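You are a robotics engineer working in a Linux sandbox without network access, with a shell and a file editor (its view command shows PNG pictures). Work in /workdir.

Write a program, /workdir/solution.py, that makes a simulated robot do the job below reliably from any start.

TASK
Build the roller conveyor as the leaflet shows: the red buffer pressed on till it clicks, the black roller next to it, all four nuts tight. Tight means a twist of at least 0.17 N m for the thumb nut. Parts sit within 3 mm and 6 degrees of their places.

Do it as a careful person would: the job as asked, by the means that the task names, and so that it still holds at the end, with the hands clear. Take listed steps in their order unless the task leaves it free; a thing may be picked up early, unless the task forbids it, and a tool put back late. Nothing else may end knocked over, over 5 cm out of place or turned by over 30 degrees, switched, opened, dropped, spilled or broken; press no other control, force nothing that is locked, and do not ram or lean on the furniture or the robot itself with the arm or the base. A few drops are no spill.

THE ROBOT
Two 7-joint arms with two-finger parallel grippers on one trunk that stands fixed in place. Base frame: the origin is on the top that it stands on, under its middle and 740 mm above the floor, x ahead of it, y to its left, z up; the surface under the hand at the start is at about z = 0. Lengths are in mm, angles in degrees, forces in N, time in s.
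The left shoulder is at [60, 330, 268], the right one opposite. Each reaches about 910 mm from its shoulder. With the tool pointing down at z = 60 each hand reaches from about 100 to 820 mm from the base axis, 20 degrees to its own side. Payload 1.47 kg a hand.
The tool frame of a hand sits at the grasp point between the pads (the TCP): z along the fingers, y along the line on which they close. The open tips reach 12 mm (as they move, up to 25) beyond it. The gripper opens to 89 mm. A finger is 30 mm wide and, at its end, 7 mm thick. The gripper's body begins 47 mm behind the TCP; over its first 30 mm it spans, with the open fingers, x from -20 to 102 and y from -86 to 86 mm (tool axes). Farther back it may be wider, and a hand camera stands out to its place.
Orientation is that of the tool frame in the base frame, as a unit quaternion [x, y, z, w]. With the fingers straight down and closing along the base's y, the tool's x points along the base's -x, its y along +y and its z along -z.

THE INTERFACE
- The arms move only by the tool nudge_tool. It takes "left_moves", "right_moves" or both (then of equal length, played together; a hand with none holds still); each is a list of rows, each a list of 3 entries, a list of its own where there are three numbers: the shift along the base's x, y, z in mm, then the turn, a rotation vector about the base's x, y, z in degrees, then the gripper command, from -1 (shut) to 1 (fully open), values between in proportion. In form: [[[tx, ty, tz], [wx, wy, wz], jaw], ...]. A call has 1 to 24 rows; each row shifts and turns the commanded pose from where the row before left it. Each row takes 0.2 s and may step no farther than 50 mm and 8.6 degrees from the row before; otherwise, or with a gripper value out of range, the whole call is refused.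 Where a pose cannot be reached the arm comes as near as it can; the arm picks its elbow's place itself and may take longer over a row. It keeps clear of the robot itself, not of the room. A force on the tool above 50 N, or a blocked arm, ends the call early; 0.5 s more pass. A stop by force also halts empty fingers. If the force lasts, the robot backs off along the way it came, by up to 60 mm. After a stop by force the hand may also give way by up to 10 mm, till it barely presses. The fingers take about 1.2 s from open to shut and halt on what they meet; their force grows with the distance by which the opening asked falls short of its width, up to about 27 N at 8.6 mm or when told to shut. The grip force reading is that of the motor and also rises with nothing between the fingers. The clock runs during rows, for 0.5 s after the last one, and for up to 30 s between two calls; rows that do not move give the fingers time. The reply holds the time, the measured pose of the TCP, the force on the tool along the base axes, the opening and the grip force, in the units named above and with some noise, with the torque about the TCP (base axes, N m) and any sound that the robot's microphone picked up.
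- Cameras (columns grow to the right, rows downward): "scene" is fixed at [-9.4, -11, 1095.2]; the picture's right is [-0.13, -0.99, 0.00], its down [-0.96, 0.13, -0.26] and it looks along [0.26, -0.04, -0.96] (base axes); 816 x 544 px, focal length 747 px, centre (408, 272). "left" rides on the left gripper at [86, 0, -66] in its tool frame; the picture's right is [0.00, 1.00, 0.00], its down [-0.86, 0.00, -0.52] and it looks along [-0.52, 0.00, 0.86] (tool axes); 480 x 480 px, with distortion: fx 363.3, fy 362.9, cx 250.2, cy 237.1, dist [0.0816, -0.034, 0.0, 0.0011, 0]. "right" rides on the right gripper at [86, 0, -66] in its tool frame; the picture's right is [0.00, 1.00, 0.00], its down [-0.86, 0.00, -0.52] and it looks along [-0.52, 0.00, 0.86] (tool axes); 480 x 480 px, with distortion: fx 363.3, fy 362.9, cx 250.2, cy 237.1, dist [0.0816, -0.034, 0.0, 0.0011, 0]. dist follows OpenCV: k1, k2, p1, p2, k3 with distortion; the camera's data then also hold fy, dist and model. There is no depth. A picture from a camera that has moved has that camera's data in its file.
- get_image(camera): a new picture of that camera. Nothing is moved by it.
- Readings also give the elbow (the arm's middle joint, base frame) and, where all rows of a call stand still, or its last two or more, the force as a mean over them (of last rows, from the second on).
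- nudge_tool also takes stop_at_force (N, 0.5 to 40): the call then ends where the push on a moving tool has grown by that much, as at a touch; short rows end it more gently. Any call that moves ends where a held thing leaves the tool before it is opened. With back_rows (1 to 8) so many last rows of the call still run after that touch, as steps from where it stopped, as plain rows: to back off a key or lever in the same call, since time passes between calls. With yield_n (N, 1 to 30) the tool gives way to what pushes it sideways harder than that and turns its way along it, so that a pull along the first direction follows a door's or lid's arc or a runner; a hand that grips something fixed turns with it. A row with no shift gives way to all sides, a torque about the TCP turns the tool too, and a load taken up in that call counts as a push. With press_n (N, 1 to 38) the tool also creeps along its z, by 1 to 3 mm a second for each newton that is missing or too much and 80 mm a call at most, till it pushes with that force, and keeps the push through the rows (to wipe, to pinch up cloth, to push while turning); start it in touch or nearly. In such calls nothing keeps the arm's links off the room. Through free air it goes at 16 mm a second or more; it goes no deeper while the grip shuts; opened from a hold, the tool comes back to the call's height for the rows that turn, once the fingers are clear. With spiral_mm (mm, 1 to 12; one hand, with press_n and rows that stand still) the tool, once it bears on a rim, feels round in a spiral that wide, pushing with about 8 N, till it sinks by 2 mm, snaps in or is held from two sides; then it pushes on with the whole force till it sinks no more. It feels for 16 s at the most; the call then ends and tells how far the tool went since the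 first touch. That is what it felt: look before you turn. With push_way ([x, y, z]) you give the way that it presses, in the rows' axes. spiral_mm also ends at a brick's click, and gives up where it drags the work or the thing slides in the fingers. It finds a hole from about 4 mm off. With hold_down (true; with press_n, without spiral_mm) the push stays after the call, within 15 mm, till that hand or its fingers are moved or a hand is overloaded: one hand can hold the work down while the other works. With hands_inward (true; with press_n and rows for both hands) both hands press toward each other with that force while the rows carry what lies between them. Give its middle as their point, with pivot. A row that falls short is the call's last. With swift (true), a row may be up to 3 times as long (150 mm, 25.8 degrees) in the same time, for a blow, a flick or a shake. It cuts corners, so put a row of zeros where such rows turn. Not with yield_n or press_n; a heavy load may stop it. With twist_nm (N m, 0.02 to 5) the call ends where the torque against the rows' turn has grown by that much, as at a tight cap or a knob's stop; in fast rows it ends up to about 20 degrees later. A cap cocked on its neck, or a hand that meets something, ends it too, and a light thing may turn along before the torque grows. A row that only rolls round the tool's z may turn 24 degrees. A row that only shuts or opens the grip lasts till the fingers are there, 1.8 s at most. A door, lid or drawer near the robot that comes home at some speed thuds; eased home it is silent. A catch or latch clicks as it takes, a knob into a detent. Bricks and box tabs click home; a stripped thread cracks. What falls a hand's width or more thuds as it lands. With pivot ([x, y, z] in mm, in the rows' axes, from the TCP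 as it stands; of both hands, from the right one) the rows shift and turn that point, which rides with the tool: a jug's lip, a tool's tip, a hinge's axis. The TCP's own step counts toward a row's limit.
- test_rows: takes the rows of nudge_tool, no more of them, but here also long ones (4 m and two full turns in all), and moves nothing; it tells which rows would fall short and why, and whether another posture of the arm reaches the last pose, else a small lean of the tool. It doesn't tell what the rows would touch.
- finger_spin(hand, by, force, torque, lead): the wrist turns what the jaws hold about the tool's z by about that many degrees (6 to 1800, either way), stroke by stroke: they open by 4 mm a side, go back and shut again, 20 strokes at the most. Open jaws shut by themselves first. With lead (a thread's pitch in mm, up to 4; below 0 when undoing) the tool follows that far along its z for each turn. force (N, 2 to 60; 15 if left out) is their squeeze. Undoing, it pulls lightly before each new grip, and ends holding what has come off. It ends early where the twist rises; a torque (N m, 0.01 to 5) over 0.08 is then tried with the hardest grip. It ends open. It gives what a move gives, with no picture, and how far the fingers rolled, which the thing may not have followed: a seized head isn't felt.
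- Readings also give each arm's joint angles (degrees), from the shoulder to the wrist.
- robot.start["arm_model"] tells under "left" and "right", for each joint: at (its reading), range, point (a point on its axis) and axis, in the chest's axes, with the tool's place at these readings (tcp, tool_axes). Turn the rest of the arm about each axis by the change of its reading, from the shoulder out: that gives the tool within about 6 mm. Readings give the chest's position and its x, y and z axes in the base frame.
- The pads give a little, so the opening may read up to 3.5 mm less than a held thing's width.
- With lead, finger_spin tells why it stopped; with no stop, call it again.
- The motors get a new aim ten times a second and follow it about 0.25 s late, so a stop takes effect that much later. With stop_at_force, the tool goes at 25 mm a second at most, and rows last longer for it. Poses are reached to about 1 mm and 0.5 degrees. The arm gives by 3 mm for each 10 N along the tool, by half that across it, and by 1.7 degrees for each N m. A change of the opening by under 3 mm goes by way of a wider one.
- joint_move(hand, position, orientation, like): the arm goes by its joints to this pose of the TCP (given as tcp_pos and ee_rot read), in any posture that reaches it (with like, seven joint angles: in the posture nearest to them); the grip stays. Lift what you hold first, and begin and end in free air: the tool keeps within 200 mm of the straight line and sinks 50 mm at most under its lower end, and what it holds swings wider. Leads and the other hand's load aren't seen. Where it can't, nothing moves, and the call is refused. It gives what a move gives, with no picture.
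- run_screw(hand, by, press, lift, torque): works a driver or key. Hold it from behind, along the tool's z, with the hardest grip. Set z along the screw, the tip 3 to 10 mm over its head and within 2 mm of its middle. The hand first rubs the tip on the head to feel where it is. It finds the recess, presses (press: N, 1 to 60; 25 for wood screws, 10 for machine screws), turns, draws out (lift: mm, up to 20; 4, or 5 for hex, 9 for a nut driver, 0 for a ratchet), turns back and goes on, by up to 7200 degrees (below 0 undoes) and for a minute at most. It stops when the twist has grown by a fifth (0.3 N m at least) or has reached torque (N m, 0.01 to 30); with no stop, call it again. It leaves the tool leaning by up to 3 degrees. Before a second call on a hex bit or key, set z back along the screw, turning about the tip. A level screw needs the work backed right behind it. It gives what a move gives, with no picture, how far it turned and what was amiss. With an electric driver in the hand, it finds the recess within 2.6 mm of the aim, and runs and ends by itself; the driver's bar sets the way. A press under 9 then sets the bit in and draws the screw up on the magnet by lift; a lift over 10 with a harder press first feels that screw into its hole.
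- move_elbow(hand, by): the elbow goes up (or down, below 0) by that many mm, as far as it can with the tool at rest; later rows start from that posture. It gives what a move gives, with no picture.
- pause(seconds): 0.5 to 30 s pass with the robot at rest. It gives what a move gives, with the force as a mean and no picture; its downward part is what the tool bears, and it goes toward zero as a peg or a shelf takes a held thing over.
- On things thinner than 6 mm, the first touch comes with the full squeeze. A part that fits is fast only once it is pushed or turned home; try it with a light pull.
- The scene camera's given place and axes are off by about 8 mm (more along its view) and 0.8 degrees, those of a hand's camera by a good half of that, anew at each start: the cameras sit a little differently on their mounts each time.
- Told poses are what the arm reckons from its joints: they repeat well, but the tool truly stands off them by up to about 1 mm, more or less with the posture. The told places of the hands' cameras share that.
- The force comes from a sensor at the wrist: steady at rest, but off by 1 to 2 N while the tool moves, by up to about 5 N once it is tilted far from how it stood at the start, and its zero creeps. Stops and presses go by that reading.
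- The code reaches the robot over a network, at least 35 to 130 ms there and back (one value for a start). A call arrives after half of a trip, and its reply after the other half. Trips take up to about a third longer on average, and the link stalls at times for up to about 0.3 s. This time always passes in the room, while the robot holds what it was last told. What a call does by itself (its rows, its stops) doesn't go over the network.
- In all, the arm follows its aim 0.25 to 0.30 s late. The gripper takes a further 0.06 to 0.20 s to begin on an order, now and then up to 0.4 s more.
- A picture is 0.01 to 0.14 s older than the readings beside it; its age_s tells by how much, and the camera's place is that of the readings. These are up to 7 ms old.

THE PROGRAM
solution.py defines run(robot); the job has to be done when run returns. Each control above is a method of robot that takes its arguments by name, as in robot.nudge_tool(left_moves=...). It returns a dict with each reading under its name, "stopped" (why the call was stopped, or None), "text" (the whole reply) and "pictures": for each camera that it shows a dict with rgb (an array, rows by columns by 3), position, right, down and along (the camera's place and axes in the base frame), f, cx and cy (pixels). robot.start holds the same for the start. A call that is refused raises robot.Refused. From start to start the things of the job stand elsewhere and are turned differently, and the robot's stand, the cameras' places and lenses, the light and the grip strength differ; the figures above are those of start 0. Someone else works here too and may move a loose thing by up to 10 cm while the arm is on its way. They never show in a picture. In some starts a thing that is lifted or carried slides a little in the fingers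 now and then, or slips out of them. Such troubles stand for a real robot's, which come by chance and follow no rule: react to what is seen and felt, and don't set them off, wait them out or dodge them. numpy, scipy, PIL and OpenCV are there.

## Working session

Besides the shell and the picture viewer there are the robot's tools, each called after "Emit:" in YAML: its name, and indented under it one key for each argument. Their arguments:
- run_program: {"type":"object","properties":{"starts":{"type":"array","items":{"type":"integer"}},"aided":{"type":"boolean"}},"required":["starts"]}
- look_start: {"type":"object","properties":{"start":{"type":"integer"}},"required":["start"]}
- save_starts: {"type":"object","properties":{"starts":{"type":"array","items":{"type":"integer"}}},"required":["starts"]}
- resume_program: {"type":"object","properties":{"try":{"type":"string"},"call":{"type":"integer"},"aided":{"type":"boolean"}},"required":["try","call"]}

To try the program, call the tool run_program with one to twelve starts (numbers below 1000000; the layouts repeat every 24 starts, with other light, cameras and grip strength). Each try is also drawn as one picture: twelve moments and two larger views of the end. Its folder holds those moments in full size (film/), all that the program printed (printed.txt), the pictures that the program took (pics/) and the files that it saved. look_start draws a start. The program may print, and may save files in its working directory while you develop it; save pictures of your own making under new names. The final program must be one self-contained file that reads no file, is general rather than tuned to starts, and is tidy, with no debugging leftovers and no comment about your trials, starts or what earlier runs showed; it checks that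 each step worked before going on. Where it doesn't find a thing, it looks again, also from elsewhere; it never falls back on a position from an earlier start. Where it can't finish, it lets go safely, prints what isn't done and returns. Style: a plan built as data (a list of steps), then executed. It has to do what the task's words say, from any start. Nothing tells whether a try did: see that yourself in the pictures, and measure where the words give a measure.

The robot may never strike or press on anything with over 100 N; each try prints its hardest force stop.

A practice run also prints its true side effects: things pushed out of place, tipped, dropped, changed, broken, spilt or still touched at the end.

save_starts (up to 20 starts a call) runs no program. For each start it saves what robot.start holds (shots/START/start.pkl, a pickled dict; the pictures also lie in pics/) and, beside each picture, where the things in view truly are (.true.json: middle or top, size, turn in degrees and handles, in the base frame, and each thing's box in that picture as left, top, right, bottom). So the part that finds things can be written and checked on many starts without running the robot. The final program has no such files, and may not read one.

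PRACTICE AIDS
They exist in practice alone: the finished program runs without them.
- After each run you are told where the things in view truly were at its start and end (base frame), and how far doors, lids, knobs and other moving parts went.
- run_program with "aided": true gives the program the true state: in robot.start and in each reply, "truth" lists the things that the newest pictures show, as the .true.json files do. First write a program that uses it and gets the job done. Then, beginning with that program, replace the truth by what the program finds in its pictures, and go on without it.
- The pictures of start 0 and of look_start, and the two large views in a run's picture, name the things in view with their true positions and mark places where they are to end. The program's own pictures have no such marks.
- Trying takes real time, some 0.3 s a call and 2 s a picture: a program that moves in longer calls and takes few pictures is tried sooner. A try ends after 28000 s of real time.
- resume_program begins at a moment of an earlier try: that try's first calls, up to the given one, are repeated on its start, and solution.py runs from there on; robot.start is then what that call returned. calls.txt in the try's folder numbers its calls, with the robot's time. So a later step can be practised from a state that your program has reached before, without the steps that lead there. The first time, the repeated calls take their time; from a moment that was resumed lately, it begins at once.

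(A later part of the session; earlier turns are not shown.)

```bash
cd /workdir && cat src/f_handling.py src/g_plan.py
```

```text
# ---------------------------------------------------------------------------------------------
# Ways to take hold of things
# ---------------------------------------------------------------------------------------------

class Grasp(NamedTuple):
    """The tool's pose in a thing's frame, the width held, the opening to come with, and how unwelcome it is."""
    tool: np.ndarray
    width: float
    gap: float
    cost: float = 0.0


ANY_WAY, EITHER_WAY = tuple(range(0, 360, 15)), (0, 180)


def round_grasps(height, width):
    return [Grasp(tool_pose((0, 0, height), yaw), width, width + 10) for yaw in ANY_WAY]


def bar_grasps(heights, offsets):
    """Grasps from the middle towards the camera's side, so that the camera sees most of the bar."""
    return [Grasp(level(0, 0, 0, yaw) @ tool_pose((-offset, 0, height), 0), 16, 23,
                  abs(offset - offsets[0]) / 15 + (height - heights[0]) / 3)
            for yaw in EITHER_WAY for height in heights for offset in offsets]


def peg_grasps():
    """Grasps across two neighbouring pegs of the board."""
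    return [Grasp(level(0, 0, 0, turn) @ tool_pose((x, PEG_PITCH / 2, BOARD_TOP + 24), yaw), PEG_PITCH + 5, 70,
                  abs(x) / 50)
            for turn in (0, 90, 180, 270) for x in (-PEG_PITCH, 0, PEG_PITCH) for yaw in EITHER_WAY]


ROLLER_GRASPS = [Grasp(tool_pose((0, 0, 17), yaw), 19, 27) for yaw in EITHER_WAY]
GRASPS = {
    SLEEVE: round_grasps(21, 18),
    BUFFER: round_grasps(17, 22),
    NUT: round_grasps(19.5, 24),
    RAIL: bar_grasps((18, 22), (40, 25, 55)),
    GUIDE: bar_grasps((23.5,), (40, 20, 60, 80, 100)),
    ROLLER: ROLLER_GRASPS,
    BRAKE: ROLLER_GRASPS,
    BOARD: peg_grasps(),
}


class Fitting(NamedTuple):
    """How a part goes in: how far it slides after it first meets its place, and the turns that make no difference."""
    depth: float
    turns: tuple
    release: float


FITTINGS = {
    SLEEVE: Fitting(78, ANY_WAY, 28),
    RAIL: Fitting(48, EITHER_WAY, 24),
    ROLLER: Fitting(9, EITHER_WAY, 23.5),
    BRAKE: Fitting(9, EITHER_WAY, 23.5),
    BUFFER: Fitting(12, ANY_WAY, 32),
    GUIDE: Fitting(26, EITHER_WAY, 23),
    NUT: Fitting(6, ANY_WAY, 32),
}
# Where a part is offered in turn if it doesn't go in: shifts along the tool's x and y, and a turn.
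OFFERS = ((0, 0, 0), (0, 0, 0), (0.9, 0, 0), (-0.9, 0, 0), (0, 0.8, 0), (0, -0.8, 0), (0, 0, 0.4), (0, 0, -0.4),
          (1.8, 0, 0), (-1.8, 0, 0), (1, 1, 0), (-1, -1, 0), (1, -1, 0), (-1, 1, 0))


@dataclass
class Load:
    """A part in the fingers, with its pose in the tool's frame."""
    kind: Kind
    held: np.ndarray
    width: float


def squared(held, grasp):
    """A thing's pose in the tool's frame, once the pads have centred it and turned it parallel to themselves."""
    result = inverse(grasp.tool)
    result[[0, 2], 3] = held[[0, 2], 3]
    return result


def in_hand(view, load):
    """Where a held part is now. A picture tells depth poorly, so it has moved down or tilted only if that shows."""
    guess = view.tool @ load.held
    steady, slid = (judged(view, load.kind, *fit(view, guess, load.kind.outline, spread, reaches, view.tool))
                    for spread, reaches in (((2, 0.3, 0, 0, 0.3, 0.1), (7, 3, 2)),
                                            ((5, 0.3, 5, 0, 8, 0.1), (18, 12, 7, 3, 2))))
    change = inverse(view.tool) @ slid.pose - load.held
    has_slid = abs(change[2, 3]) > 2 or abs(change[0, 3]) > 3 or np.abs(change[:3, :3]).max() > 0.03
    return slid if has_slid and slid.likeness > steady.likeness + 0.05 else steady


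# ---------------------------------------------------------------------------------------------
# The work
# ---------------------------------------------------------------------------------------------

# Points (x, y, height) to look down from: over the whole table, and closer for what wasn't found from there.
WIDE_STATIONS = ((275, 240, 420), (330, 30, 420), (275, -240, 420))
CLOSE_STATIONS = tuple((310, y, 300) for y in (450, 280, 100, -100, -280, -450))
# Poses for calibrating a camera: ahead of and beside the plate's middle, and the heading.
CALIBRATION = ((40, 85, 20), (40, -75, 20), (0, -25, 90), (0, 115, 90), (-10, 0, 180), (0, -95, 265))
LOOK_HEIGHT = 50.0
TIGHT = 0.25  # N m
THREAD_PITCH, THREAD_TURNS = 1.0, 6.0


class Builder:
    """The skills that the plan's steps call on."""

    def __init__(self, robot):
        self.robot = robot
        self.left, self.right = Arm(robot, "left"), Arm(robot, "right")
        self.arm, self.load = self.left, None
        self.bench = Bench()
        self.slid = {BOARD: np.zeros(3), CRADLE: np.zeros(3)}

    def other_arm(self):
        return self.right if self.arm is self.left else self.left

    def use(self, arm):
        self.arm = arm
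        self.other_arm().park()
        return arm

    def nearer_arm(self, thing):
        return self.left if thing.pose[1, 3] > 20 else self.right

    # Looking

    def look_down(self, x, y, height):
        arm = self.arm if y * self.arm.outward > -250 else self.use(self.other_arm())
        arm.gap = FULL_OPENING
        return arm.look_from(overhead(x, y, height, 180))

    def look_round(self, stations):
        return [self.look_down(*station) for station in stations[::self.arm.outward]]

    def find_plate(self):
        self.use(self.left)
        for stations in (WIDE_STATIONS[1:2], WIDE_STATIONS, CLOSE_STATIONS):
            self.bench.seek(self.look_round(stations), PLATE)
            if not self.bench.missing(PLATE):
                return
        raise Trouble("the base plate isn't to be seen")

    def calibrate(self, side):
        arm = self.use(getattr(self, side))
        plate = self.bench.all_of(PLATE)[0]
        x, y, _ = plate.pose[:3, 3]
        views = [arm.look_from(tool_pose((x + ahead, y + beside * arm.outward, 160), yaw * arm.outward))
                 for ahead, beside, yaw in CALIBRATION]
        arm.mount, arm.plate = calibrated(views, plate.pose)
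        plate.pose = arm.plate

    def survey(self):
        """Finds all loose things anew."""
        bench = self.bench
        bench.loose = []
        views = self.look_round(WIDE_STATIONS)
        for kind in (LEAFLET, BOARD, CRADLE, RAIL, GUIDE):
            bench.seek(views, kind, 0.15)
        if any(bench.missing(kind) for kind in KIT):
            views = self.look_round(CLOSE_STATIONS)
            for kind in KIT:
                bench.seek(views, kind)

    # Taking hold

    def best_grasp(self, arm, things, carry=(0, 0, 0)):
        """The thing and the grasp with the most room, of those that the arm reaches and can then carry so far."""
        options = []
        for thing in things:
            obstacles = self.bench.obstacles(thing)
            for grasp in GRASPS[thing.kind]:
                tool = thing.pose @ grasp.tool
                if arm.may_reach(tool) and arm.may_reach(shifted(tool, carry)):
                    room = min(clearance(tool, opening, obstacles) for opening in (grasp.gap, grasp.width))
                    strain = abs(arm.heading(tool) - 110 * arm.outward) / 100
                    if room > 0.5:
                        options.append((grasp.cost + strain + 2 * max(3.5 - room, 0), thing, grasp))
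        for _, thing, grasp in sorted(options, key=lambda option: option[0])[:12]:
            tool = thing.pose @ grasp.tool
            if arm.reaches(tool, shifted(tool, carry)):
                return thing, grasp
        return None

    def take_hold(self, thing, grasp):
        arm = self.arm
        arm.gap = grasp.gap
        view = arm.look_from(raised(thing.pose @ grasp.tool, LOOK_HEIGHT))
        sighting = refit(view, thing.kind, thing.pose, (12, 6, 3, 2))
        if sighting.likeness < 0.2 or distance(sighting.pose, thing.pose) > 8:
            raise Trouble(f"the {thing.kind.name} isn't where it was")
        thing.pose = sighting.pose
        goal = thing.pose @ grasp.tool
        arm.move(raised(goal, 30), goal, step=5, rest=1, stop_at_force=5)
        arm.grip(0)
        if abs(arm.opening - grasp.width) > 3:
            raise Trouble(f"the fingers missed the {thing.kind.name}")

    def let_go(self, gap):
        self.arm.grip(gap)
        self.load = None
        self.arm.move(raised(self.arm.aim, LOOK_HEIGHT), step=20, rest=2)

    def fetch(self, kind):
        """Picks up a part of a kind, after drawing its holder out if that stands too near the arm's foot."""
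        things = self.bench.lying_about(kind)
        if not things:
            raise Trouble(f"no {kind.name} is to be seen")
        arm = self.use(self.nearer_arm(things[0]))
        choice = self.best_grasp(arm, things)
        if choice is None and things[0].holder:
            self.slide(things[0].holder, self.way_out(arm, things[0].holder))
            choice = self.best_grasp(arm, self.bench.lying_about(kind))
        if choice is None:
            raise Trouble(f"the fingers can't get at the {kind.name}")
        thing, grasp = choice
        self.take_hold(thing, grasp)
        self.load = Load(kind, squared(inverse(arm.pose) @ thing.pose, grasp), grasp.width)
        self.bench.loose.remove(thing)
        arm.move(raised(arm.aim, 20), step=5, stop_at_force=10)

    # Holders

    def way_out(self, arm, holder):
        """The shortest free shift of a holder that brings all that it holds within an arm's reach."""
        contents = self.bench.contents(holder)
        others = KDTree(self.bench.obstacles(holder, *contents)[:, :2])
        points = holder.points[::3, :2]
        least_room = min(6.0, others.query(points)[0].min() - 0.5)
        for length in range(20, 150, 10):
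            for angle in sorted(range(-90, 91, 10), key=abs):
                shift = apply(level(0, 0, 0, angle), (length, 0, 0))
                if (all(distance(shifted(t.pose, shift), arm.foot) > LEAST_RADIUS + 12 for t in contents)
                        and all(others.query(points + part * shift[:2])[0].min() > least_room
                                for part in (1, 0.75, 0.5, 0.25))):
                    return shift
        raise Trouble(f"there is no room to draw the {holder.kind.name} out")

    def slide(self, holder, shift):
        """Slides the board by its pegs, or the cradle by the roller that is nearest its middle."""
        arm = self.use(self.nearer_arm(holder))
        handles = [holder] if holder.kind in GRASPS else sorted(self.bench.contents(holder),
                                                                key=lambda t: distance(t.pose, holder.pose))
        choice = next(filter(None, (self.best_grasp(arm, [handle], shift) for handle in handles)), None)
        if choice is None:
            raise Trouble(f"the {holder.kind.name} offers no hold")
        self.take_hold(*choice)
        start = arm.pose
        arm.attempt(shifted(arm.aim, shift), step=5, rest=2, stop_at_force=25)
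        gone = (arm.pose - start)[:3, 3] * (1, 1, 0)
        self.slid[holder.kind] += gone
        self.let_go(choice[1].gap)

        before, expected = holder.pose, shifted(holder.pose, gone)
        view = self.look_down(max(expected[0, 3], 290), expected[1, 3], 350)
        sighting = refit(view, holder.kind, expected, (12, 6, 3, 2))
        if sighting.likeness < 0.2 or np.linalg.norm(shift - gone) > 8:
            raise Trouble(f"the {holder.kind.name} didn't slide as it should")
        for thing in [holder] + self.bench.contents(holder):
            thing.pose = sighting.pose @ inverse(before) @ thing.pose

    def put_back(self, kind):
        if np.linalg.norm(self.slid[kind]) > 15:
            if self.bench.missing(kind):
                raise Trouble(f"the {kind.name} isn't to be seen")
            self.slide(self.bench.all_of(kind)[0], -self.slid[kind])

    # Putting in

    def check_load(self):
        arm, load = self.arm, self.load
        if abs(arm.opening - load.width) > 4:
            raise Trouble(f"the {load.kind.name} has slipped from the fingers")
        view = arm.look()
        sighting = in_hand(view, load)
        if sighting.likeness < 0.15:
            raise Trouble(f"the {load.kind.name} sits askew in the fingers")
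        load.held = inverse(view.tool) @ sighting.pose

    def best_turn(self, place):
        """A place, turned so that the hand has the most room there and little to turn."""
        arm, load, fitting = self.arm, self.load, FITTINGS[self.load.kind]
        obstacles = self.bench.obstacles()

        def cost(turned):
            tool = turned @ inverse(load.held)
            turn = abs(arm.heading(tool) - arm.heading(arm.aim))
            return 100 * (not arm.may_reach(tool)) + turn / 90 - min(clearance(tool, fitting.release, obstacles), 3)

        return min((place @ level(0, 0, 0, turn) for turn in fitting.turns), key=cost)

    def lower(self, goal, depth):
        """Lowers the held part from just above where it meets its place, and tells whether it went home."""
        arm = self.arm

        def down_to(height, step, force):
            return arm.attempt(at_height(arm.aim, goal[2, 3] + height), step=step, stop_at_force=force)

        if down_to(max(depth - 6, -1), 1.5, 3) and depth > 15:
            down_to(4, 5, 6)
        for _ in range(3):
            height = arm.pose[2, 3] - goal[2, 3]
            if height > depth - 2.5 or (height < 1.5 and (arm.stopped or height < -3)):
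                break
            down_to(min(height, 0) - 2, 2, 5)
        return arm.pose[2, 3] - goal[2, 3] < 2

    def install(self, kind, place_on_plate):
        self.fetch(kind)
        arm, load, fitting = self.arm, self.load, FITTINGS[kind]
        place = self.best_turn(arm.plate @ place_on_plate)
        arm.travel(raised(place @ inverse(load.held), fitting.depth + 14), step=30)
        for along, across, turn in OFFERS:
            self.check_load()
            goal = place @ inverse(load.held)
            goal = nudged(goal, apply(level(0, 0, 0, yaw_of(goal)), (along, across, 0)), (0, 0, turn))
            arm.settle(raised(goal, fitting.depth + 3), turn=0.15 if fitting.turns is EITHER_WAY else 2)
            if self.lower(goal, fitting.depth):
                break
            arm.move(at_height(arm.aim, goal[2, 3] + fitting.depth + 8), step=5, rest=2)
        else:
            raise Trouble(f"the {kind.name} doesn't go into its place")
        self.let_go(fitting.release)
        sighting = refit(arm.look(), kind, place)
        if sighting.colour < 0.2:
            raise Trouble(f"the {kind.name} isn't in its place")
        self.bench.fixed.append(Thing(kind, place))

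    def press_home(self):
        """Presses on the buffer with shut fingers, unless it has clicked already."""
        arm = self.arm
        for force in (20, 35):
            if arm.sounds[-1:] not in (["snap"], ["click"]):
                top = self.bench.all_of(BUFFER)[0].pose[:3, 3] + (0, 0, 16 + TIP_REACH)
                above = tool_pose(top + (0, 0, 15), yaw_of(arm.aim))
                arm.move(at_height(arm.aim, max(arm.aim[2, 3], above[2, 3])))
                arm.grip(0)
                arm.move(above)
                arm.attempt(raised(above, -17), step=2, stop_at_force=4)
                arm.play([arm.row()] * 10, press_n=force)
                arm.aim = arm.pose
                arm.move(above, step=10)
        if arm.sounds[-1:] not in (["snap"], ["click"]):
            raise Trouble("the buffer hasn't clicked")

    def tighten(self, stud):
        """Runs a nut down in long strokes with a light grip, then tightens it with the hardest one."""
        arm = self.use(self.left)
        nut = min(self.bench.all_of(NUT), key=lambda t: distance(t.pose, arm.plate @ level(*stud, 0)))
        start = tool_pose(apply(arm.plate, (*stud, 104)), arm.middle_heading + HEADING_SPAN)
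        arm.gap = 32
        arm.move(at_height(start, arm.aim[2, 3]) if distance(start, arm.aim) < 5 else arm.way_to(start)[-2])
        arm.move(start, step=5, rest=1, stop_at_force=5)
        for _ in range(14):
            arm.gap = 18
            arm.grip(18)
            if abs(arm.opening - 23.5) > 2.5:
                raise Trouble("the fingers missed the nut")
            rolls = [arm.row((0, 0, -THREAD_PITCH * 24 / 360), (0, 0, -24))] * 11
            seated = not arm.play(rolls, twist_nm=0.1)
            arm.aim, arm.gap = arm.pose, 32
            back = (arm.middle_heading if seated else arm.heading(start)) - arm.heading(arm.pose)
            count = math.ceil(abs(back) / 24) or 1
            shift = [arm.row(start[:3, 3] - arm.pose[:3, 3])]
            arm.play([arm.row()] + [arm.row(turn=(0, 0, back / count))] * count + shift)
            if seated:
                break
        reply = self.robot.finger_spin(hand=arm.side, by=360, lead=THREAD_PITCH, torque=TIGHT)
        arm.read(reply)
        arm.aim = arm.pose
        tight = "torque asked for" in str(arm.stopped)
        self.let_go(32)
        if not tight:
            raise Trouble("the nut isn't tight")
        nut.pose = raised(nut.pose, -THREAD_PITCH * THREAD_TURNS)

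    # Getting over trouble

    def set_down(self):
        """Stands the held part on the nearest free spot of the table."""
        arm, load = self.arm, self.load
        obstacles = self.bench.obstacles()
        others = KDTree(obstacles[:, :2])
        yaw = yaw_of(arm.aim @ load.held)
        spots = [level(x, y, 0, yaw) @ load.kind.rests[0].pose
                 for x in range(200, 480, 20) for y in range(-480, 481, 20)]
        for spot in sorted(spots, key=lambda pose: distance(pose, arm.aim)):
            goal = spot @ inverse(load.held)
            if (arm.may_reach(goal) and others.query(apply(spot, load.kind.surface.points)[:, :2])[0].min() > 20
                    and clearance(goal, load.width + 12, obstacles) > 1 and arm.reaches(goal)):
                arm.travel(raised(goal, 25), step=30)
                arm.attempt(raised(goal, -3), step=3, stop_at_force=4)
                return

    def clear_hand(self):
        """Lets go of whatever the hand holds, without dropping it, and lifts the hand clear."""
        arm = self.arm
        if self.load and arm.opening > 4:
            self.set_down()
        self.let_go(min(max(arm.opening + 6, 24), FULL_OPENING))

    def retire(self):
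        for arm in (self.left, self.right):
            arm.park()


# ---------------------------------------------------------------------------------------------
# The plan
# ---------------------------------------------------------------------------------------------

class Step(NamedTuple):
    name: str
    skill: Callable
    arguments: tuple = ()


def installing(kind, places):
    return [Step(f"{kind.name} {number} of {len(places)}", Builder.install, (kind, place))
            for number, place in enumerate(places, 1)]


def fastening(number, stud):
    return [Step(f"thumb nut {number} on its stud", Builder.install, (NUT, level(*stud, 88))),
            Step(f"thumb nut {number} tight", Builder.tighten, (stud,))]


SIDES = (46.0, -46.0)
PREPARATION = [
    Step("find the base plate", Builder.find_plate),
    Step("calibrate the left camera", Builder.calibrate, ("left",)),
    Step("calibrate the right camera", Builder.calibrate, ("right",)),
    Step("find the parts", Builder.survey),
]
ASSEMBLY = [
    *installing(SLEEVE, [level(*stud, 23) for stud in STUDS]),
    *installing(RAIL, [level(0, y, 49) for y in SIDES]),
    *installing(ROLLER, [level(x, 0, 54, 90) for x in NOTCHES[:-1]]),
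    Step("roller cradle back in its place", Builder.put_back, (CRADLE,)),
    *installing(BRAKE, [level(NOTCHES[-1], 0, 54, 90)]),
    *installing(BUFFER, [level(*POST, 66)]),
    Step("red buffer pressed till it clicks", Builder.press_home),
    *installing(GUIDE, [level(0, y, 67) for y in SIDES]),
    *(step for number, stud in enumerate(STUDS, 1) for step in fastening(number, stud)),
    Step("peg board back in its place", Builder.put_back, (BOARD,)),
]
PLAN = PREPARATION + ASSEMBLY
ATTEMPTS = 4


def carry_out(builder, step):
    """Does a step, with a clear hand and a new look round after each trouble. Tells whether it is done."""
    for attempt in range(ATTEMPTS):
        try:
            if attempt:
                builder.clear_hand()
                if builder.right.plate is not None:
                    builder.survey()
            step.skill(builder, *step.arguments)
            return True
        except (Trouble, builder.robot.Refused) as trouble:
            print(f"{step.name}: {trouble}")
    return False


def run(robot):
    builder = Builder(robot)
    undone = list(PLAN)
    while undone and carry_out(builder, undone[0]):
        undone.pop(0)
    try:
        if undone:
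            builder.clear_hand()
        builder.retire()
    except (Trouble, robot.Refused) as trouble:
        print(f"clearing the hands: {trouble}")
    print("Not done: " + "; ".join(step.name for step in undone) if undone else "The conveyor is built.")
```

```bash
cd /workdir && cat dev/rec.py dev/ed.py dev/build.sh dev/o.sh dev/dv.py dev/sh.py dev/t7.py dev/ld.py; ls runs; ls runs/017_start37 | head -50
```

```text
# ---- dev recorder ----
import pickle as _pk, time as _time, os as _os, traceback as _tb
np.set_printoptions(suppress=True, precision=2, linewidth=200)
_out = open('out.txt', 'w')
def P(*a): print(*a, file=_out, flush=True)
def xyz(T): return np.r_[T[:3, 3], yaw_of(T)].round(2)
class Rec:
    def __init__(s, robot, n=0):
        s._r = robot; s.start = robot.start; s.Refused = robot.Refused; s.n = n; s.f = open('calls.pkl', 'wb'); s.clock = 0
    def __getattr__(s, name):
        def call(**k):
            t = _time.time(); r = getattr(s._r, name)(**k); s.n += name != 'test_rows' or _COUNT_TESTS; s.clock = r.get('clock', s.clock)
            _pk.dump((name, k, dict({a: b for a, b in r.items() if a != 'pictures'}, wall=_time.time()-t, n=s.n)), s.f); s.f.flush()
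            if name == 'test_rows' and 'fall short' in r['text']: P('    test_rows', r['text'][:150])
            if r.get('heard'): P('    HEARD', r['heard'])
            if r.get('stopped') and name != 'test_rows' and 'as much as was asked' not in r['stopped']: P('    STOP', s.n, r['stopped'][:130])
            return r
        return call
_COUNT_TESTS = True
_vf = open('views.pkl', 'wb')
_nv = [0]
def _look(self):
    pic = self.robot.get_image(camera=self.side)["pictures"][self.side]
    _pk.dump(dict(pic=pic, tcp=self.pose[:3, 3], opening=self.opening, mount=self.mount, side=self.side, call=self.robot.n), _vf); _vf.flush()
    v = View(pic, self.pose[:3, 3], self.opening, self.mount); v.number = _nv[0]; _nv[0] += 1
    return v
Arm.look = _look
_KINDS = {k.name: k for k in (*KIT, PLATE, LEAFLET)}
class _Pickler(_pk.Pickler):
    def persistent_id(s, o): return ('kind', o.name) if isinstance(o, Kind) else ('robot', '') if isinstance(o, Rec) else None
def _plain(b):
    things = b.bench.fixed + b.bench.loose
    T = lambda t: (t.kind.name, t.pose, things.index(t.holder) if t.holder in things else None)
    return dict(n=b.robot.n, arms=[{k: v for k, v in vars(a).items() if k != 'robot'} for a in (b.left, b.right)], arm=b.arm.side,
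                fixed=[T(t) for t in b.bench.fixed], loose=[T(t) for t in b.bench.loose], slid={k.name: v for k, v in b.slid.items()})
def _restore(b, d):
    b.robot.n = d['n']
    for a, s in zip((b.left, b.right), d['arms']): vars(a).update(s)
    b.arm = getattr(b, d['arm']); L = [Thing(_KINDS[k], p) for k, p, h in d['fixed'] + d['loose']]
    for t, (k, p, h) in zip(L, d['fixed'] + d['loose']): t.holder = None if h is None else L[h]
    b.bench.fixed, b.bench.loose = L[:len(d['fixed'])], L[len(d['fixed']):]; b.slid = {_KINDS[k]: v for k, v in d['slid'].items()}
_lf = open('looks.pkl', 'wb')
def _note(what, view, kind, guess, s):
    _pk.dump(dict(what=what, view=view.number, kind=kind.name, guess=guess, pose=s.pose, s=tuple(s[1:])), _lf); _lf.flush()
_quiet = [0]
_refit = refit
def refit(view, kind, guess, *a):
    s = _refit(view, kind, guess, *a)
    if not _quiet[0]:
        P(f'   v{view.number} refit {kind.name}', xyz(s.pose), 'd', (s.pose - guess)[:2, 3].round(1), np.round(s[1:], 2)); _note('refit', view, kind, guess, s)
    return s
_in_hand = in_hand
def in_hand(view, load):
    s = _in_hand(view, load); h = inverse(view.tool) @ s.pose
    P(f'   v{view.number} held', load.held[:3, 3], '->', h[:3, 3], turn_between(load.held, h), np.round(s[1:], 2), view.opening); _note('held', view, load.kind, view.tool @ load.held, s)
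    return s
def _wrap(cls, name, after, quiet=False):
    f = getattr(cls, name)
    def g(self, *a, **k):
        _quiet[0] += quiet
        try: r = f(self, *a, **k)
        finally: _quiet[0] -= quiet
        after(self, r, *a); return r
    setattr(cls, name, g)
_wrap(Bench, 'seek', lambda s, r, v, k, *a: (len(v) < 4 or s.missing(k) or any(t.holder is None and k not in (BOARD, CRADLE, RAIL, GUIDE) for t in s.lying_about(k))) and P('   seek', k.name, [w.number for w in v], [xyz(t.pose).round(1).tolist() for t in s.all_of(k) if t in s.loose or k not in KIT], 'missing', s.missing(k)), True)
_wrap(Bench, 'look_into', lambda s, r, v, h: P('   pockets', [(t.kind.name[:7], *t.pose[:2, 3].round().astype(int).tolist()) for t in s.contents(h)]))
_wrap(Builder, 'best_grasp', lambda s, r, *a: P('   grasp', r and (r[0].kind.name, xyz(r[0].pose @ r[1].tool), r[1].cost)))
_wrap(Builder, 'take_hold', lambda s, r, t, g: P('   hold', xyz(s.arm.pose), s.arm.opening, s.arm.force))
_wrap(Builder, 'lower', lambda s, r, g, d: P('   lower', r, 'off', (s.arm.pose - g)[:3, 3], turn_between(g, s.arm.pose)[2].round(2), 'F', s.arm.force, 'goal', xyz(g)))
_wrap(Builder, 'way_out', lambda s, r, *a: P('   way out', r))
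_carry_out, _print = carry_out, print
def print(*a, **k):
    _print(*a, **k)
    if 'file' not in k: _print('!!!', *a, file=_out, flush=True)
_T0 = _time.time()
def carry_out(builder, step):
    i = [s is step for s in _PLAN].index(True)
    _pk.dump(_plain(builder), open(f'state{i}.pkl', 'wb'))
    P(f'== {i} {step.name}  call {builder.robot.n} clock {builder.robot.clock} wall {_time.time() - _T0:.0f}')
    return _carry_out(builder, step)
_PLAN, _run, _init = list(PLAN), run, Builder.__init__
def run(robot):
    global PLAN
    cfg = eval(open('/workdir/dev/config.txt').read())
    PLAN = _PLAN[cfg.get('first', 0):cfg.get('last', 99)]
    if cfg.get('only'): PLAN = [_PLAN[i] for i in cfg['only']]
    if cfg.get('state'):
        def init(self, r): _init(self, r); _restore(self, _pk.load(open('/workdir/runs/' + cfg['state'] + '.pkl', 'rb')))
        Builder.__init__ = init
    r = Rec(robot)
    try: _run(r)
    except Exception: P(_tb.format_exc()); raise
    P('END clock', r.clock, 'wall', round(_time.time() - _T0))
def sub(path, old, new):
    path='/workdir/src/'+path
    s=open(path).read(); assert s.count(old)==1,(path,old[:60],s.count(old)); open(path,'w').write(s.replace(old,new))
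def between(path,a,b,new):
    path='/workdir/src/'+path
    s=open(path).read(); i=s.index(a); j=s.index(b,i) if b else len(s); open(path,'w').write(s[:i]+new+s[j:])
A,B,C,D,E,F,G,H='a_geometry.py b_vision.py c_shapes.py d_finding.py e_arm.py f_grasps.py g_builder.py h_plan.py'.split()
#!/bin/bash
cd /workdir; cat src/*.py > dev/main.py; cp dev/main.py solution.py
for t in "$@"; do cat dev/$t.py >> solution.py; done
python3 -c "import ast;ast.parse(open('solution.py').read())"
#!/bin/bash
# o.sh run firststep laststep : the log of these steps, without survey lines
awk -v a=$2 -v b=$3 '/^== /{s=$2} s>=a&&s<=b' /workdir/runs/$1/out.txt | grep -v -E "${4:-seek|pockets}" | sed -E 's/ +/ /g; s/array//g; s/stopped in row//; s/; the commanded pose.*//' | cut -c1-190
from main import *
from ld import log,grid
def views(L,mount=None):
    return [View(l['pic'],l['read'][l['hand']+'_tcp_pos'],l['read'][l['hand']+'_opening'],CAMERA_ON_TOOL if mount is None else mount[l['hand']]) for l in L]
def u8(rgb,g=100): return np.clip(rgb*g,0,255).astype(np.uint8)
def top(v,T,hx,hy,res=0.1,gain=110):
    B,A=np.meshgrid(np.arange(hy,-hy,-res),np.arange(-hx,hx,res),indexing='ij')
    im=u8(sample(v.rgb,v.project(apply(T,np.stack([A,B,A*0],-1)))),gain)
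    for s in range(-int(hx),int(hx)+1):
        if res>0.15 and s%2: continue
        k=min(int((s+hx)/res),im.shape[1]-1);im[-(14 if s%10==0 else 5):,k]=(0,255,0) if s else (255,0,0)
    for s in range(-int(hy),int(hy)+1):
        if res>0.15 and s%2: continue
        k=min(int((s+hy)/res),im.shape[0]-1);im[k,:(14 if s%10==0 else 5)]=(0,255,0) if s else (255,0,0)
    return im
def overlay(v,items,sc=1,crop=None,gain=100):
    im=cv2.resize(u8(v.rgb,gain),None,fx=sc,fy=sc,interpolation=cv2.INTER_CUBIC)
    for T,outline in items:
        e=outline(apply(inverse(T),v.eye));P=apply(T,e.points);P=P[v.shows(P)]
        for p in (v.project(P)+.5)*sc-.5:
            cv2.circle(im,tuple(np.round(p).astype(int)),1 if sc>=2 else 0,(0,255,0),-1)
    if crop: im=im[int(crop[1]*sc):int(crop[3]*sc),int(crop[0]*sc):int(crop[2]*sc)]
    return im
def xyyaw(T): return np.r_[T[:3,3],yaw_of(T)].round(2)
import pickle
def stream(path):
    o=[]
    with open(path,'rb') as f:
        while True:
            try:o.append(pickle.load(f))
            except EOFError:return o
def rv(run):
    V=[]
    for d in stream(f'/workdir/runs/{run}/views.pkl'):
        v=View(d['pic'],d['tcp'],d['opening'],d['mount']);v.d=d;V.append(v)
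    return V
SURV=[1,2,4,6,7,8,10,11,13,17,18,23]
def sv(s):
    run=f'015_start{s}';V=rv(run);c=pickle.load(open(f'/workdir/runs/{run}/cal.pkl','rb'))
    for v in V:v.remount(c['arms'][v.d['side']=='right']['mount'])
    return V
def truths(run):
    T={}
    for n,k,r in stream(f'/workdir/runs/{run}/calls.pkl'):
        t=r.get('truth')
        if t:
            for x in (t['things'] if isinstance(t,dict) and 'things' in t else t): T[(x['name'],tuple(x['centre']))]=x
    return T
# usage: sh.py run v1 v2 ... [-s scale] [-c cols]  (draws recorded fits)
from dv import *
import sys
a=sys.argv[1:];opt={'-s':0.7,'-c':3}
for k in opt:
    if k in a:i=a.index(k);opt[k]=float(a[i+1]);del a[i:i+2]
K={k.name:k for k in (*KIT,PLATE,LEAFLET)};ims=[];lab=[];run=None
for x in a:
    if 'start' in x:run=x;D=stream(f'/workdir/runs/{run}/views.pkl');L=stream(f'/workdir/runs/{run}/looks.pkl');continue
    d=D[int(x)];v=View(d['pic'],d['tcp'],d['opening'],d['mount'])
    ims.append(overlay(v,[(l['pose'],K[l['kind']].outline) for l in L if l['view']==int(x)],opt['-s'],None,100));lab.append(run.split('start')[1]+':'+x)
grid(ims,int(opt['-c']),'a',1,lab)
from dv import *
import time
for s,i in ((31,13),(42,13),(26,16),(34,13),(44,13),(37,13)):
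    V=rv(f'017_start{s}');b=Bench();b.fixed.append(Thing(PLATE,level(302,45,0,-90)));t=time.time()
    print(s,round(time.time()-t,1),[(xyyaw(x.pose).round(1)[[0,1,3]].tolist(),round(x.score,2)) for x,v in b.sightings(V[i:i+3],LEAFLET,LEAFLET.rests,(0,))[:4]])
K={k.name:k for k in KIT};from collections import defaultdict;O=defaultdict(list)
for s in (31,37,42,26,34):
    run=f'017_start{s}';V=rv(run)
    for l in stream(f'/workdir/runs/{run}/looks.pkl'):
        if l['what']=='refit' and l['kind'] in K:
            k=K[l['kind']];v=V[l['view']]
            r=refit([v],k,lengthwise(l['guess'],7.5))
            O[k.name,l['guess'][2,3]>40 or (k is SLEEVE and abs(l['guess'][2,3]-23)<.1)].append((r.likeness,distance(r.pose,l['pose']),distance(r.pose,l['guess'])))
for k,L in O.items():A=np.array(L);print(k,len(A),'like',np.sort(A[:,0])[[0,1,len(A)//2]],'vs old',np.sort(A[:,1])[-3:],'moved',A[:,2].max().round(1))
import pickle,numpy as np,cv2
from scipy.spatial.transform import Rotation as Rot
np.set_printoptions(suppress=True,precision=2,linewidth=200)
def log(run): return pickle.load(open(f'/workdir/runs/{run}/log.pkl','rb'))
def grid(ims,cols,out,sc=1,labels=None):
    o=[]
    for i,im in enumerate(ims):
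        im=np.ascontiguousarray(im).astype(np.uint8)
        if im.ndim==2: im=np.dstack([im]*3)
        if sc!=1: im=cv2.resize(im,None,fx=sc,fy=sc,interpolation=cv2.INTER_CUBIC if sc>1 else cv2.INTER_AREA)
        im=im.copy();cv2.putText(im,str(i if labels is None else labels[i]),(3,14),0,0.5,(0,255,0),1);o.append(im)
    h=max(i.shape[0] for i in o);w=max(i.shape[1] for i in o)
    o=[np.pad(i,((0,h-i.shape[0]),(0,w-i.shape[1]),(0,0))) for i in o]
    while len(o)%cols:o.append(np.zeros_like(o[0]))
    cv2.imwrite('/workdir/view/'+out+'.png',np.vstack([np.hstack(o[i:i+cols]) for i in range(0,len(o),cols)])[:,:,::-1])
003_start0
004_start0
004_start3
004_start5
005_start0
006_start0
007_start0
008_start7
009_start21
010_start21
011_start21
012_start21
013_start21
014_start21
015_start1
015_start10
015_start11
015_start13
015_start17
015_start18
015_start2
015_start23
015_start4
015_start6
015_start7
015_start8
016_start18
016_start7
017_start26
017_start31
017_start34
017_start37
017_start42
017_start44
calls.pkl
calls.txt
film
film.png
looks.pkl
out.txt
pics
printed.txt
solution.py
state0.pkl
state1.pkl
state10.pkl
state11.pkl
state12.pkl
state13.pkl
state14.pkl
state15.pkl
state16.pkl
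state17.pkl
state18.pkl
state19.pkl
state2.pkl
state20.pkl
state21.pkl
state22.pkl
state23.pkl
state24.pkl
state25.pkl
state26.pkl
state27.pkl
state28.pkl
state29.pkl
state3.pkl
state4.pkl
state5.pkl
state6.pkl
state7.pkl
state8.pkl
state9.pkl
views.pkl
```

View /workdir/start0/pics/000_scene.png

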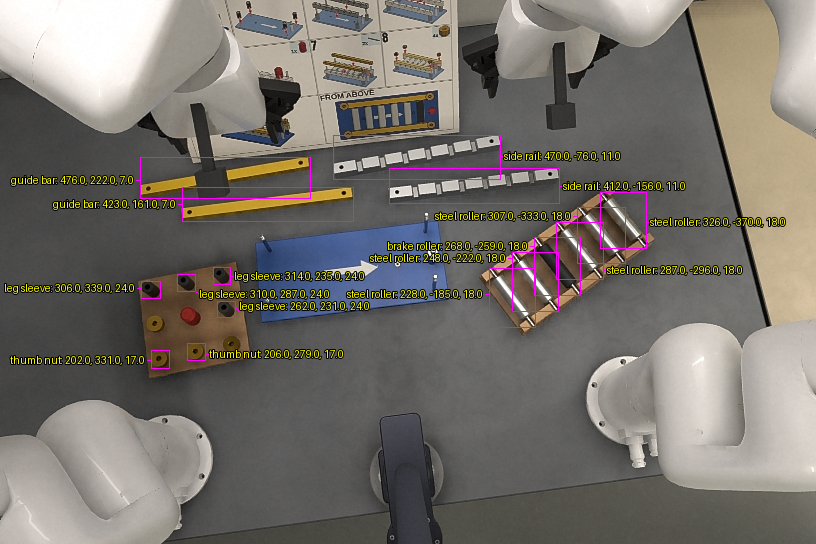

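```bash
cd /workdir && cat dev/lay.py; cd dev && python3 lay.py 2>&1 | cut -c1-220 | head -30; for s in 26 31 34 37 42 44; do echo "--- $s"; cat ../runs/017_start$s/printed.txt | cut -c1-160 | head -12; done
```

```text
import json,pickle,numpy as np
def truth(s):
    T={}
    for c in ['scene','left','right']:
        for t in json.load(open(f'/workdir/shots/{s}/pics/000_{c}.true.json'))['things']:
            T[(t['name'],tuple(t['centre']))]=t
    return T
if __name__=='__main__':
  for s in range(24):
    T=truth(s)
    g=lambda n:[(k[1][:2],t['yaw']) for k,t in sorted(T.items()) if k[0]==n]
    f=lambda L:' '.join('(%d,%d,%d)'%(*p,y) for p,y in L)
    dn=[np.hypot(p[0]-60,p[1]-330) for p,y in g('thumb nut')]
    dr=[np.hypot(p[0]-60,p[1]+330) for p,y in g('steel roller')+g('brake roller')]
    print(s,'nut',np.round(dn),'roll',np.round(min(dr or [0])),len(dr),'brake',f(g('brake roller')),'rail',f(g('side rail')),'guide',f(g('guide bar')),'board',f(g('peg board')))
0 nut [142. 155.] roll 217.0 6 brake (268,-259,-62) rail (412,-156,-90) (470,-76,-87) guide (423,161,-90) (476,222,-87) board 
1 nut [152. 178.] roll 128.0 6 brake (223,-262,-111) rail (397,-137,-97) (461,-79,-89) guide (418,231,-86) (469,215,-90) board 
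2 nut [165. 171.] roll 118.0 6 brake (207,-229,-104) rail (390,-144,-90) (465,-76,-89) guide (414,191,-91) (482,200,-90) board 
3 nut [177. 186.] roll 244.0 6 brake (301,-281,-86) rail (418,-129,-87) (462,-102,-92) guide (433,189,-95) (480,192,-90) board 
4 nut [143. 162.] roll 197.0 6 brake (248,-252,-83) rail (388,-136,-95) (447,-106,-94) guide (407,250,-83) (462,229,-94) board 
5 nut [119. 141.] roll 245.0 6 brake (298,-270,-82) rail (420,-110,-89) (470,-155,-92) guide (438,255,-91) (477,218,-90) board 
6 nut [124. 155.] roll 240.0 6 brake (287,-248,-77) rail (399,-135,-90) (444,-147,-92) guide (430,194,-87) (471,207,-91) board 
7 nut [ 91. 121.] roll 177.0 6 brake (258,-253,-102) rail (407,-165,-88) (456,-125,-88) guide (422,251,-102) (482,200,-90) board 
8 nut [147. 159.] roll 246.0 6 brake (299,-223,-86) rail (400,-154,-86) (448,-115,-92) guide (406,149,-92) (465,205,-96) board 
9 nut [177. 188.] roll 147.0 6 brake (214,-242,-95) rail (405,-108,-97) (457,-105,-89) guide (399,244,-92) (464,224,-88) board 
10 nut [176. 211.] roll 166.0 6 brake (233,-251,-95) rail (369,-171,-104) (461,-94,-88) guide (435,235,-88) (482,200,-90) board 
11 nut [121. 123.] roll 193.0 6 brake (227,-230,-68) rail (395,-156,-94) (459,-77,-95) guide (400,120,-84) (472,261,-89) board 
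12 nut [134. 141.] roll 232.0 6 brake (295,-265,-93) rail (409,-137,-84) (470,-136,-90) guide (426,259,-92) (477,192,-89) board 
13 nut [144. 161.] roll 159.0 6 brake (245,-258,-106) rail (402,-87,-93) (471,-118,-89) guide (415,271,-86) (470,178,-88) board 
14 nut [200. 208.] roll 179.0 6 brake (213,-226,-70) rail (380,-168,-100) (437,-145,-90) guide (439,172,-90) (476,212,-88) board 
15 nut [143. 157.] roll 170.0 6 brake (256,-258,-106) rail (407,-135,-85) (465,-111,-85) guide (387,270,-84) (468,208,-89) board 
16 nut [185. 179.] roll 202.0 6 brake (256,-282,-73) rail (418,-146,-90) (454,-160,-90) guide (422,228,-85) (471,194,-92) board 
17 nut [100. 146.] roll 247.0 6 brake (312,-223,-93) rail (406,-156,-88) (447,-133,-90) guide (392,256,-80) (466,225,-87) board 
18 nut [ 98. 111.] roll 134.0 6 brake (242,-233,-113) rail (416,-83,-87) (460,-76,-90) guide (405,268,-87) (464,208,-89) board 
19 nut [204. 199.] roll 165.0 6 brake (220,-239,-87) rail (391,-114,-98) (462,-151,-91) guide (419,206,-90) (464,194,-91) board 
20 nut [137. 129.] roll 141.0 6 brake (220,-246,-101) rail (398,-118,-96) (448,-91,-91) guide (405,248,-89) (474,224,-94) board 
21 nut [214. 218.] roll 235.0 6 brake (295,-275,-91) rail (406,-94,-92) (463,-110,-88) guide (447,165,-89) (482,200,-90) board 
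22 nut [157. 184.] roll 218.0 6 brake (270,-271,-77) rail (400,-143,-94) (467,-114,-87) guide (414,249,-83) (472,199,-88) board 
23 nut [133. 141.] roll 217.0 6 brake (256,-236,-65) rail (419,-133,-89) (469,-106,-90) guide (426,177,-88) (469,263,-91) board 
--- 26
steel roller 3 of 5: the roller cradle offers no hold
steel roller 3 of 5: the roller cradle offers no hold
steel roller 3 of 5: the roller cradle offers no hold
steel roller 3 of 5: the roller cradle offers no hold
Not done: steel roller 3 of 5; steel roller 4 of 5; steel roller 5 of 5; roller cradle back in its place; black roller 1 of 1; red buffer 1 of 1; red buffer pre
--- 31
roller cradle back in its place: the black roller isn't where it was
black roller 1 of 1: the black roller isn't where it was
guide bar 2 of 2: the fingers can't get at the guide bar
guide bar 2 of 2: the fingers can't get at the guide bar
guide bar 2 of 2: the fingers can't get at the guide bar
guide bar 2 of 2: the fingers can't get at the guide bar
Not done: guide bar 2 of 2; thumb nut 1 on its stud; thumb nut 1 tight; thumb nut 2 on its stud; thumb nut 2 tight; thumb nut 3 on its stud; thumb nut 3 tight; 
--- 34
guide bar 1 of 2: the guide bar sits askew in the fingers
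guide bar 1 of 2: the left arm was stopped (stopped in row 11 (left hand): the held thing left the tool; the commanded pose is now the measured one)
guide bar 1 of 2: the fingers can't get at the guide bar
guide bar 1 of 2: the fingers can't get at the guide bar
Not done: guide bar 1 of 2; guide bar 2 of 2; thumb nut 1 on its stud; thumb nut 1 tight; thumb nut 2 on its stud; thumb nut 2 tight; thumb nut 3 on its stud; t
--- 37
steel roller 2 of 5: the right arm was stopped (stopped in row 1 (right hand): the held thing left the tool; the commanded pose is now the measured one)
steel roller 3 of 5: the roller cradle didn't slide as it should
steel roller 4 of 5: the steel roller isn't where it was
steel roller 4 of 5: the steel roller isn't where it was
steel roller 4 of 5: the steel roller isn't where it was
thumb nut 2 tight: the left arm was stopped (out of reach)
thumb nut 2 tight: the left arm was stopped (out of reach)
thumb nut 2 tight: the left arm was stopped (out of reach)
The conveyor is built.
--- 42
guide bar 2 of 2: the fingers can't get at the guide bar
guide bar 2 of 2: the fingers can't get at the guide bar
guide bar 2 of 2: the fingers can't get at the guide bar
guide bar 2 of 2: the fingers can't get at the guide bar
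Not done: guide bar 2 of 2; thumb nut 1 on its stud; thumb nut 1 tight; thumb nut 2 on its stud; thumb nut 2 tight; thumb nut 3 on its stud; thumb nut 3 tight; 
--- 44
side rail 1 of 2: the side rail isn't where it was
side rail 1 of 2: the right arm was stopped (stopped in row 10 (right hand): the force on the tool changed by as much as was asked; the commanded pose now lies 
side rail 1 of 2: the right arm was stopped (stopped in row 11 (right hand): the force on the tool changed by as much as was asked; the commanded pose now lies 
side rail 1 of 2: the right arm was stopped (stopped in row 6 (right hand): the arm was blocked (arm near the robot's body); the commanded pose is now the measu
Not done: side rail 1 of 2; side rail 2 of 2; steel roller 1 of 5; steel roller 2 of 5; steel roller 3 of 5; steel roller 4 of 5; steel roller 5 of 5; roller cr
```

```bash
cd /workdir && dev/o.sh 017_start37 0 30 'seek|pockets|refit|held|grasp|hold' | cut -c1-140 | head -110
```

```text
== 0 find the base plate call 0 clock 0 wall 0
== 1 calibrate the left camera call 4 clock 12.0 wall 24
== 2 calibrate the right camera call 17 clock 36.7 wall 53
== 3 find the parts call 30 clock 60.8 wall 80
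== 4 leg sleeve 1 of 4 call 36 clock 70.7 wall 127
 lower True off [ 0.47 -0.17 0.61] 0.1 F [ 0.1 -0.5 0.8] goal [347.83 163.27 43.79 120. ]
== 5 leg sleeve 2 of 4 call 54 clock 117.6 wall 180
 lower True off [0.62 0.3 0.21] -0.14 F [-0.1 -0.4 0.5] goal [347.98 -72.6 43.79 105. ]
== 6 leg sleeve 3 of 4 call 69 clock 143.5 wall 215
 lower True off [ 0.35 -0.13 0.2 ] 0.15 F [-0.1 -0.8 0.4] goal [256.15 162.73 44.3 120. ]
== 7 leg sleeve 4 of 4 call 84 clock 169.8 wall 252
 lower True off [ 0.52 -0.95 0.41] -0.16 F [-0.6 2.1 7.2] goal [255.78 -72.65 44.19 120. ]
== 8 side rail 1 of 2 call 105 clock 204.8 wall 305
 lower True off [-0.42 0.13 -0.03] 0.06 F [-0.7 -2.3 6.1] goal [347.72 85.37 66.73 -89.9 ]
== 9 side rail 2 of 2 call 125 clock 238.8 wall 353
 lower False off [-0.6 0.32 2.32] -0.17 F [-0.1 0. -1.5] goal [255.8 85.48 66.08 -89.83]
 lower True off [ 0.36 0.36 -0.55] -0.12 F [ 0. -2.6 6.8] goal [255.74 85.94 68.45 -89.88]
== 10 steel roller 1 of 5 call 154 clock 284.5 wall 422
 lower True off [0.28 0.66 0.2 ] -0.12 F [-0.7 -1.2 5.2] goal [ 302.02 135.64 69.6 -179.88]
== 11 steel roller 2 of 5 call 174 clock 316.9 wall 468
 lower True off [0.49 0.35 0.2 ] -0.05 F [ 0. -0.4 0.3] goal [ 302.31 99.65 71.6 -179.84]
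== 12 steel roller 3 of 5 call 204 clock 372.7 wall 547
 way out [40. 0. 0.]
!!! steel roller 3 of 5: the roller cradle didn't slide as it should
 lower True off [0.52 0.19 0.4 ] -0.11 F [-0.3 -0.1 0.3] goal [ 301.78 63.61 70.7 -179.89]
== 13 steel roller 4 of 5 call 239 clock 434.5 wall 631
 way out [30. 0. 0.]
!!! steel roller 4 of 5: the steel roller isn't where it was
!!! steel roller 4 of 5: the steel roller isn't where it was
!!! steel roller 4 of 5: the steel roller isn't where it was
 lower True off [ 0.32 -0.31 0.6 ] -0.02 F [ 0. -0.1 1. ] goal [ 302.78 27.61 71.7 -179.87]
== 14 steel roller 5 of 5 call 297 clock 542.0 wall 774
 lower True off [ 0.67 0.49 -0.1 ] 0.06 F [-0.1 -0.1 0.5] goal [ 301.73 -8.39 70.8 -179.95]
== 15 roller cradle back in its place call 312 clock 566.3 wall 805
== 16 black roller 1 of 1 call 322 clock 582.9 wall 824
 lower True off [-0.07 0.08 0.91] 0.05 F [-0.1 0.1 0.6] goal [307.17 -44.48 74.49 179.96]
== 17 red buffer 1 of 1 call 340 clock 610.2 wall 861
 HEARD snap
 lower True off [0.71 0.06 0.7 ] -0.21 F [ 0.6 0.9 -1.1] goal [302.19 -77.36 83.1 105. ]
== 18 red buffer pressed till it clicks call 357 clock 640.3 wall 901
== 19 guide bar 1 of 2 call 357 clock 640.3 wall 901
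 lower True off [ 0.01 -0.39 -0.21] 0.02 F [0. 0.1 0.5] goal [348.19 4.19 91.51 90.14]
== 20 guide bar 2 of 2 call 372 clock 663.9 wall 939
 lower True off [-0.28 -0.63 -0.04] 0.06 F [0.1 0. 1.6] goal [256.18 5.03 90.54 90.11]
== 21 thumb nut 1 on its stud call 391 clock 692.9 wall 985
 lower True off [-0.04 0.31 0. ] 0.15 F [ 0.2 -1.4 -1. ] goal [348.04 162.89 107.2 120. ]
== 22 thumb nut 1 tight call 405 clock 715.3 wall 1021
 STOP 433  4 (left hand): the torque grew by the amount asked
 STOP 435 the twist at the wrist rose to the torque asked for
== 23 thumb nut 2 on its stud call 437 clock 816.6 wall 1205
 lower True off [0.55 0.04 0.5 ] 0.1 F [ 0.9 -0.1 0.6] goal [347.85 -72.74 107. 120. ]
== 24 thumb nut 2 tight call 454 clock 844.8 wall 1245
!!! thumb nut 2 tight: the left arm was stopped (out of reach)
!!! thumb nut 2 tight: the left arm was stopped (out of reach)
!!! thumb nut 2 tight: the left arm was stopped (out of reach)
 STOP 506  5 (left hand): the torque grew by the amount asked
 STOP 508 the twist at the wrist rose to the torque asked for
== 25 thumb nut 3 on its stud call 510 clock 990.6 wall 1460
 way out [50. 0. 0.]
 lower True off [ 0.07 0.12 -0. ] -0.1 F [ 0. -0.6 -1.1] goal [256.43 162.28 107.2 120. ]
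== 26 thumb nut 3 tight call 535 clock 1034.5 wall 1524
 STOP 563  3 (left hand): the torque grew by the amount asked
 STOP 565 the twist at the wrist rose to the torque asked for
== 27 thumb nut 4 on its stud call 567 clock 1139.8 wall 1712
 lower True off [ 0.38 0.31 -0.5 ] 0.1 F [0.8 0.2 0.4] goal [256.32 -73.61 107.9 120. ]
== 28 thumb nut 4 tight call 580 clock 1162.0 wall 1745
 STOP 608  9 (left hand): the torque grew by the amount asked
 STOP 610 the twist at the wrist rose to the torque asked for
== 29 peg board back in its place call 612 clock 1264.6 wall 1926
!!! The conveyor is built.
END clock 1287.7 wall 1953
```

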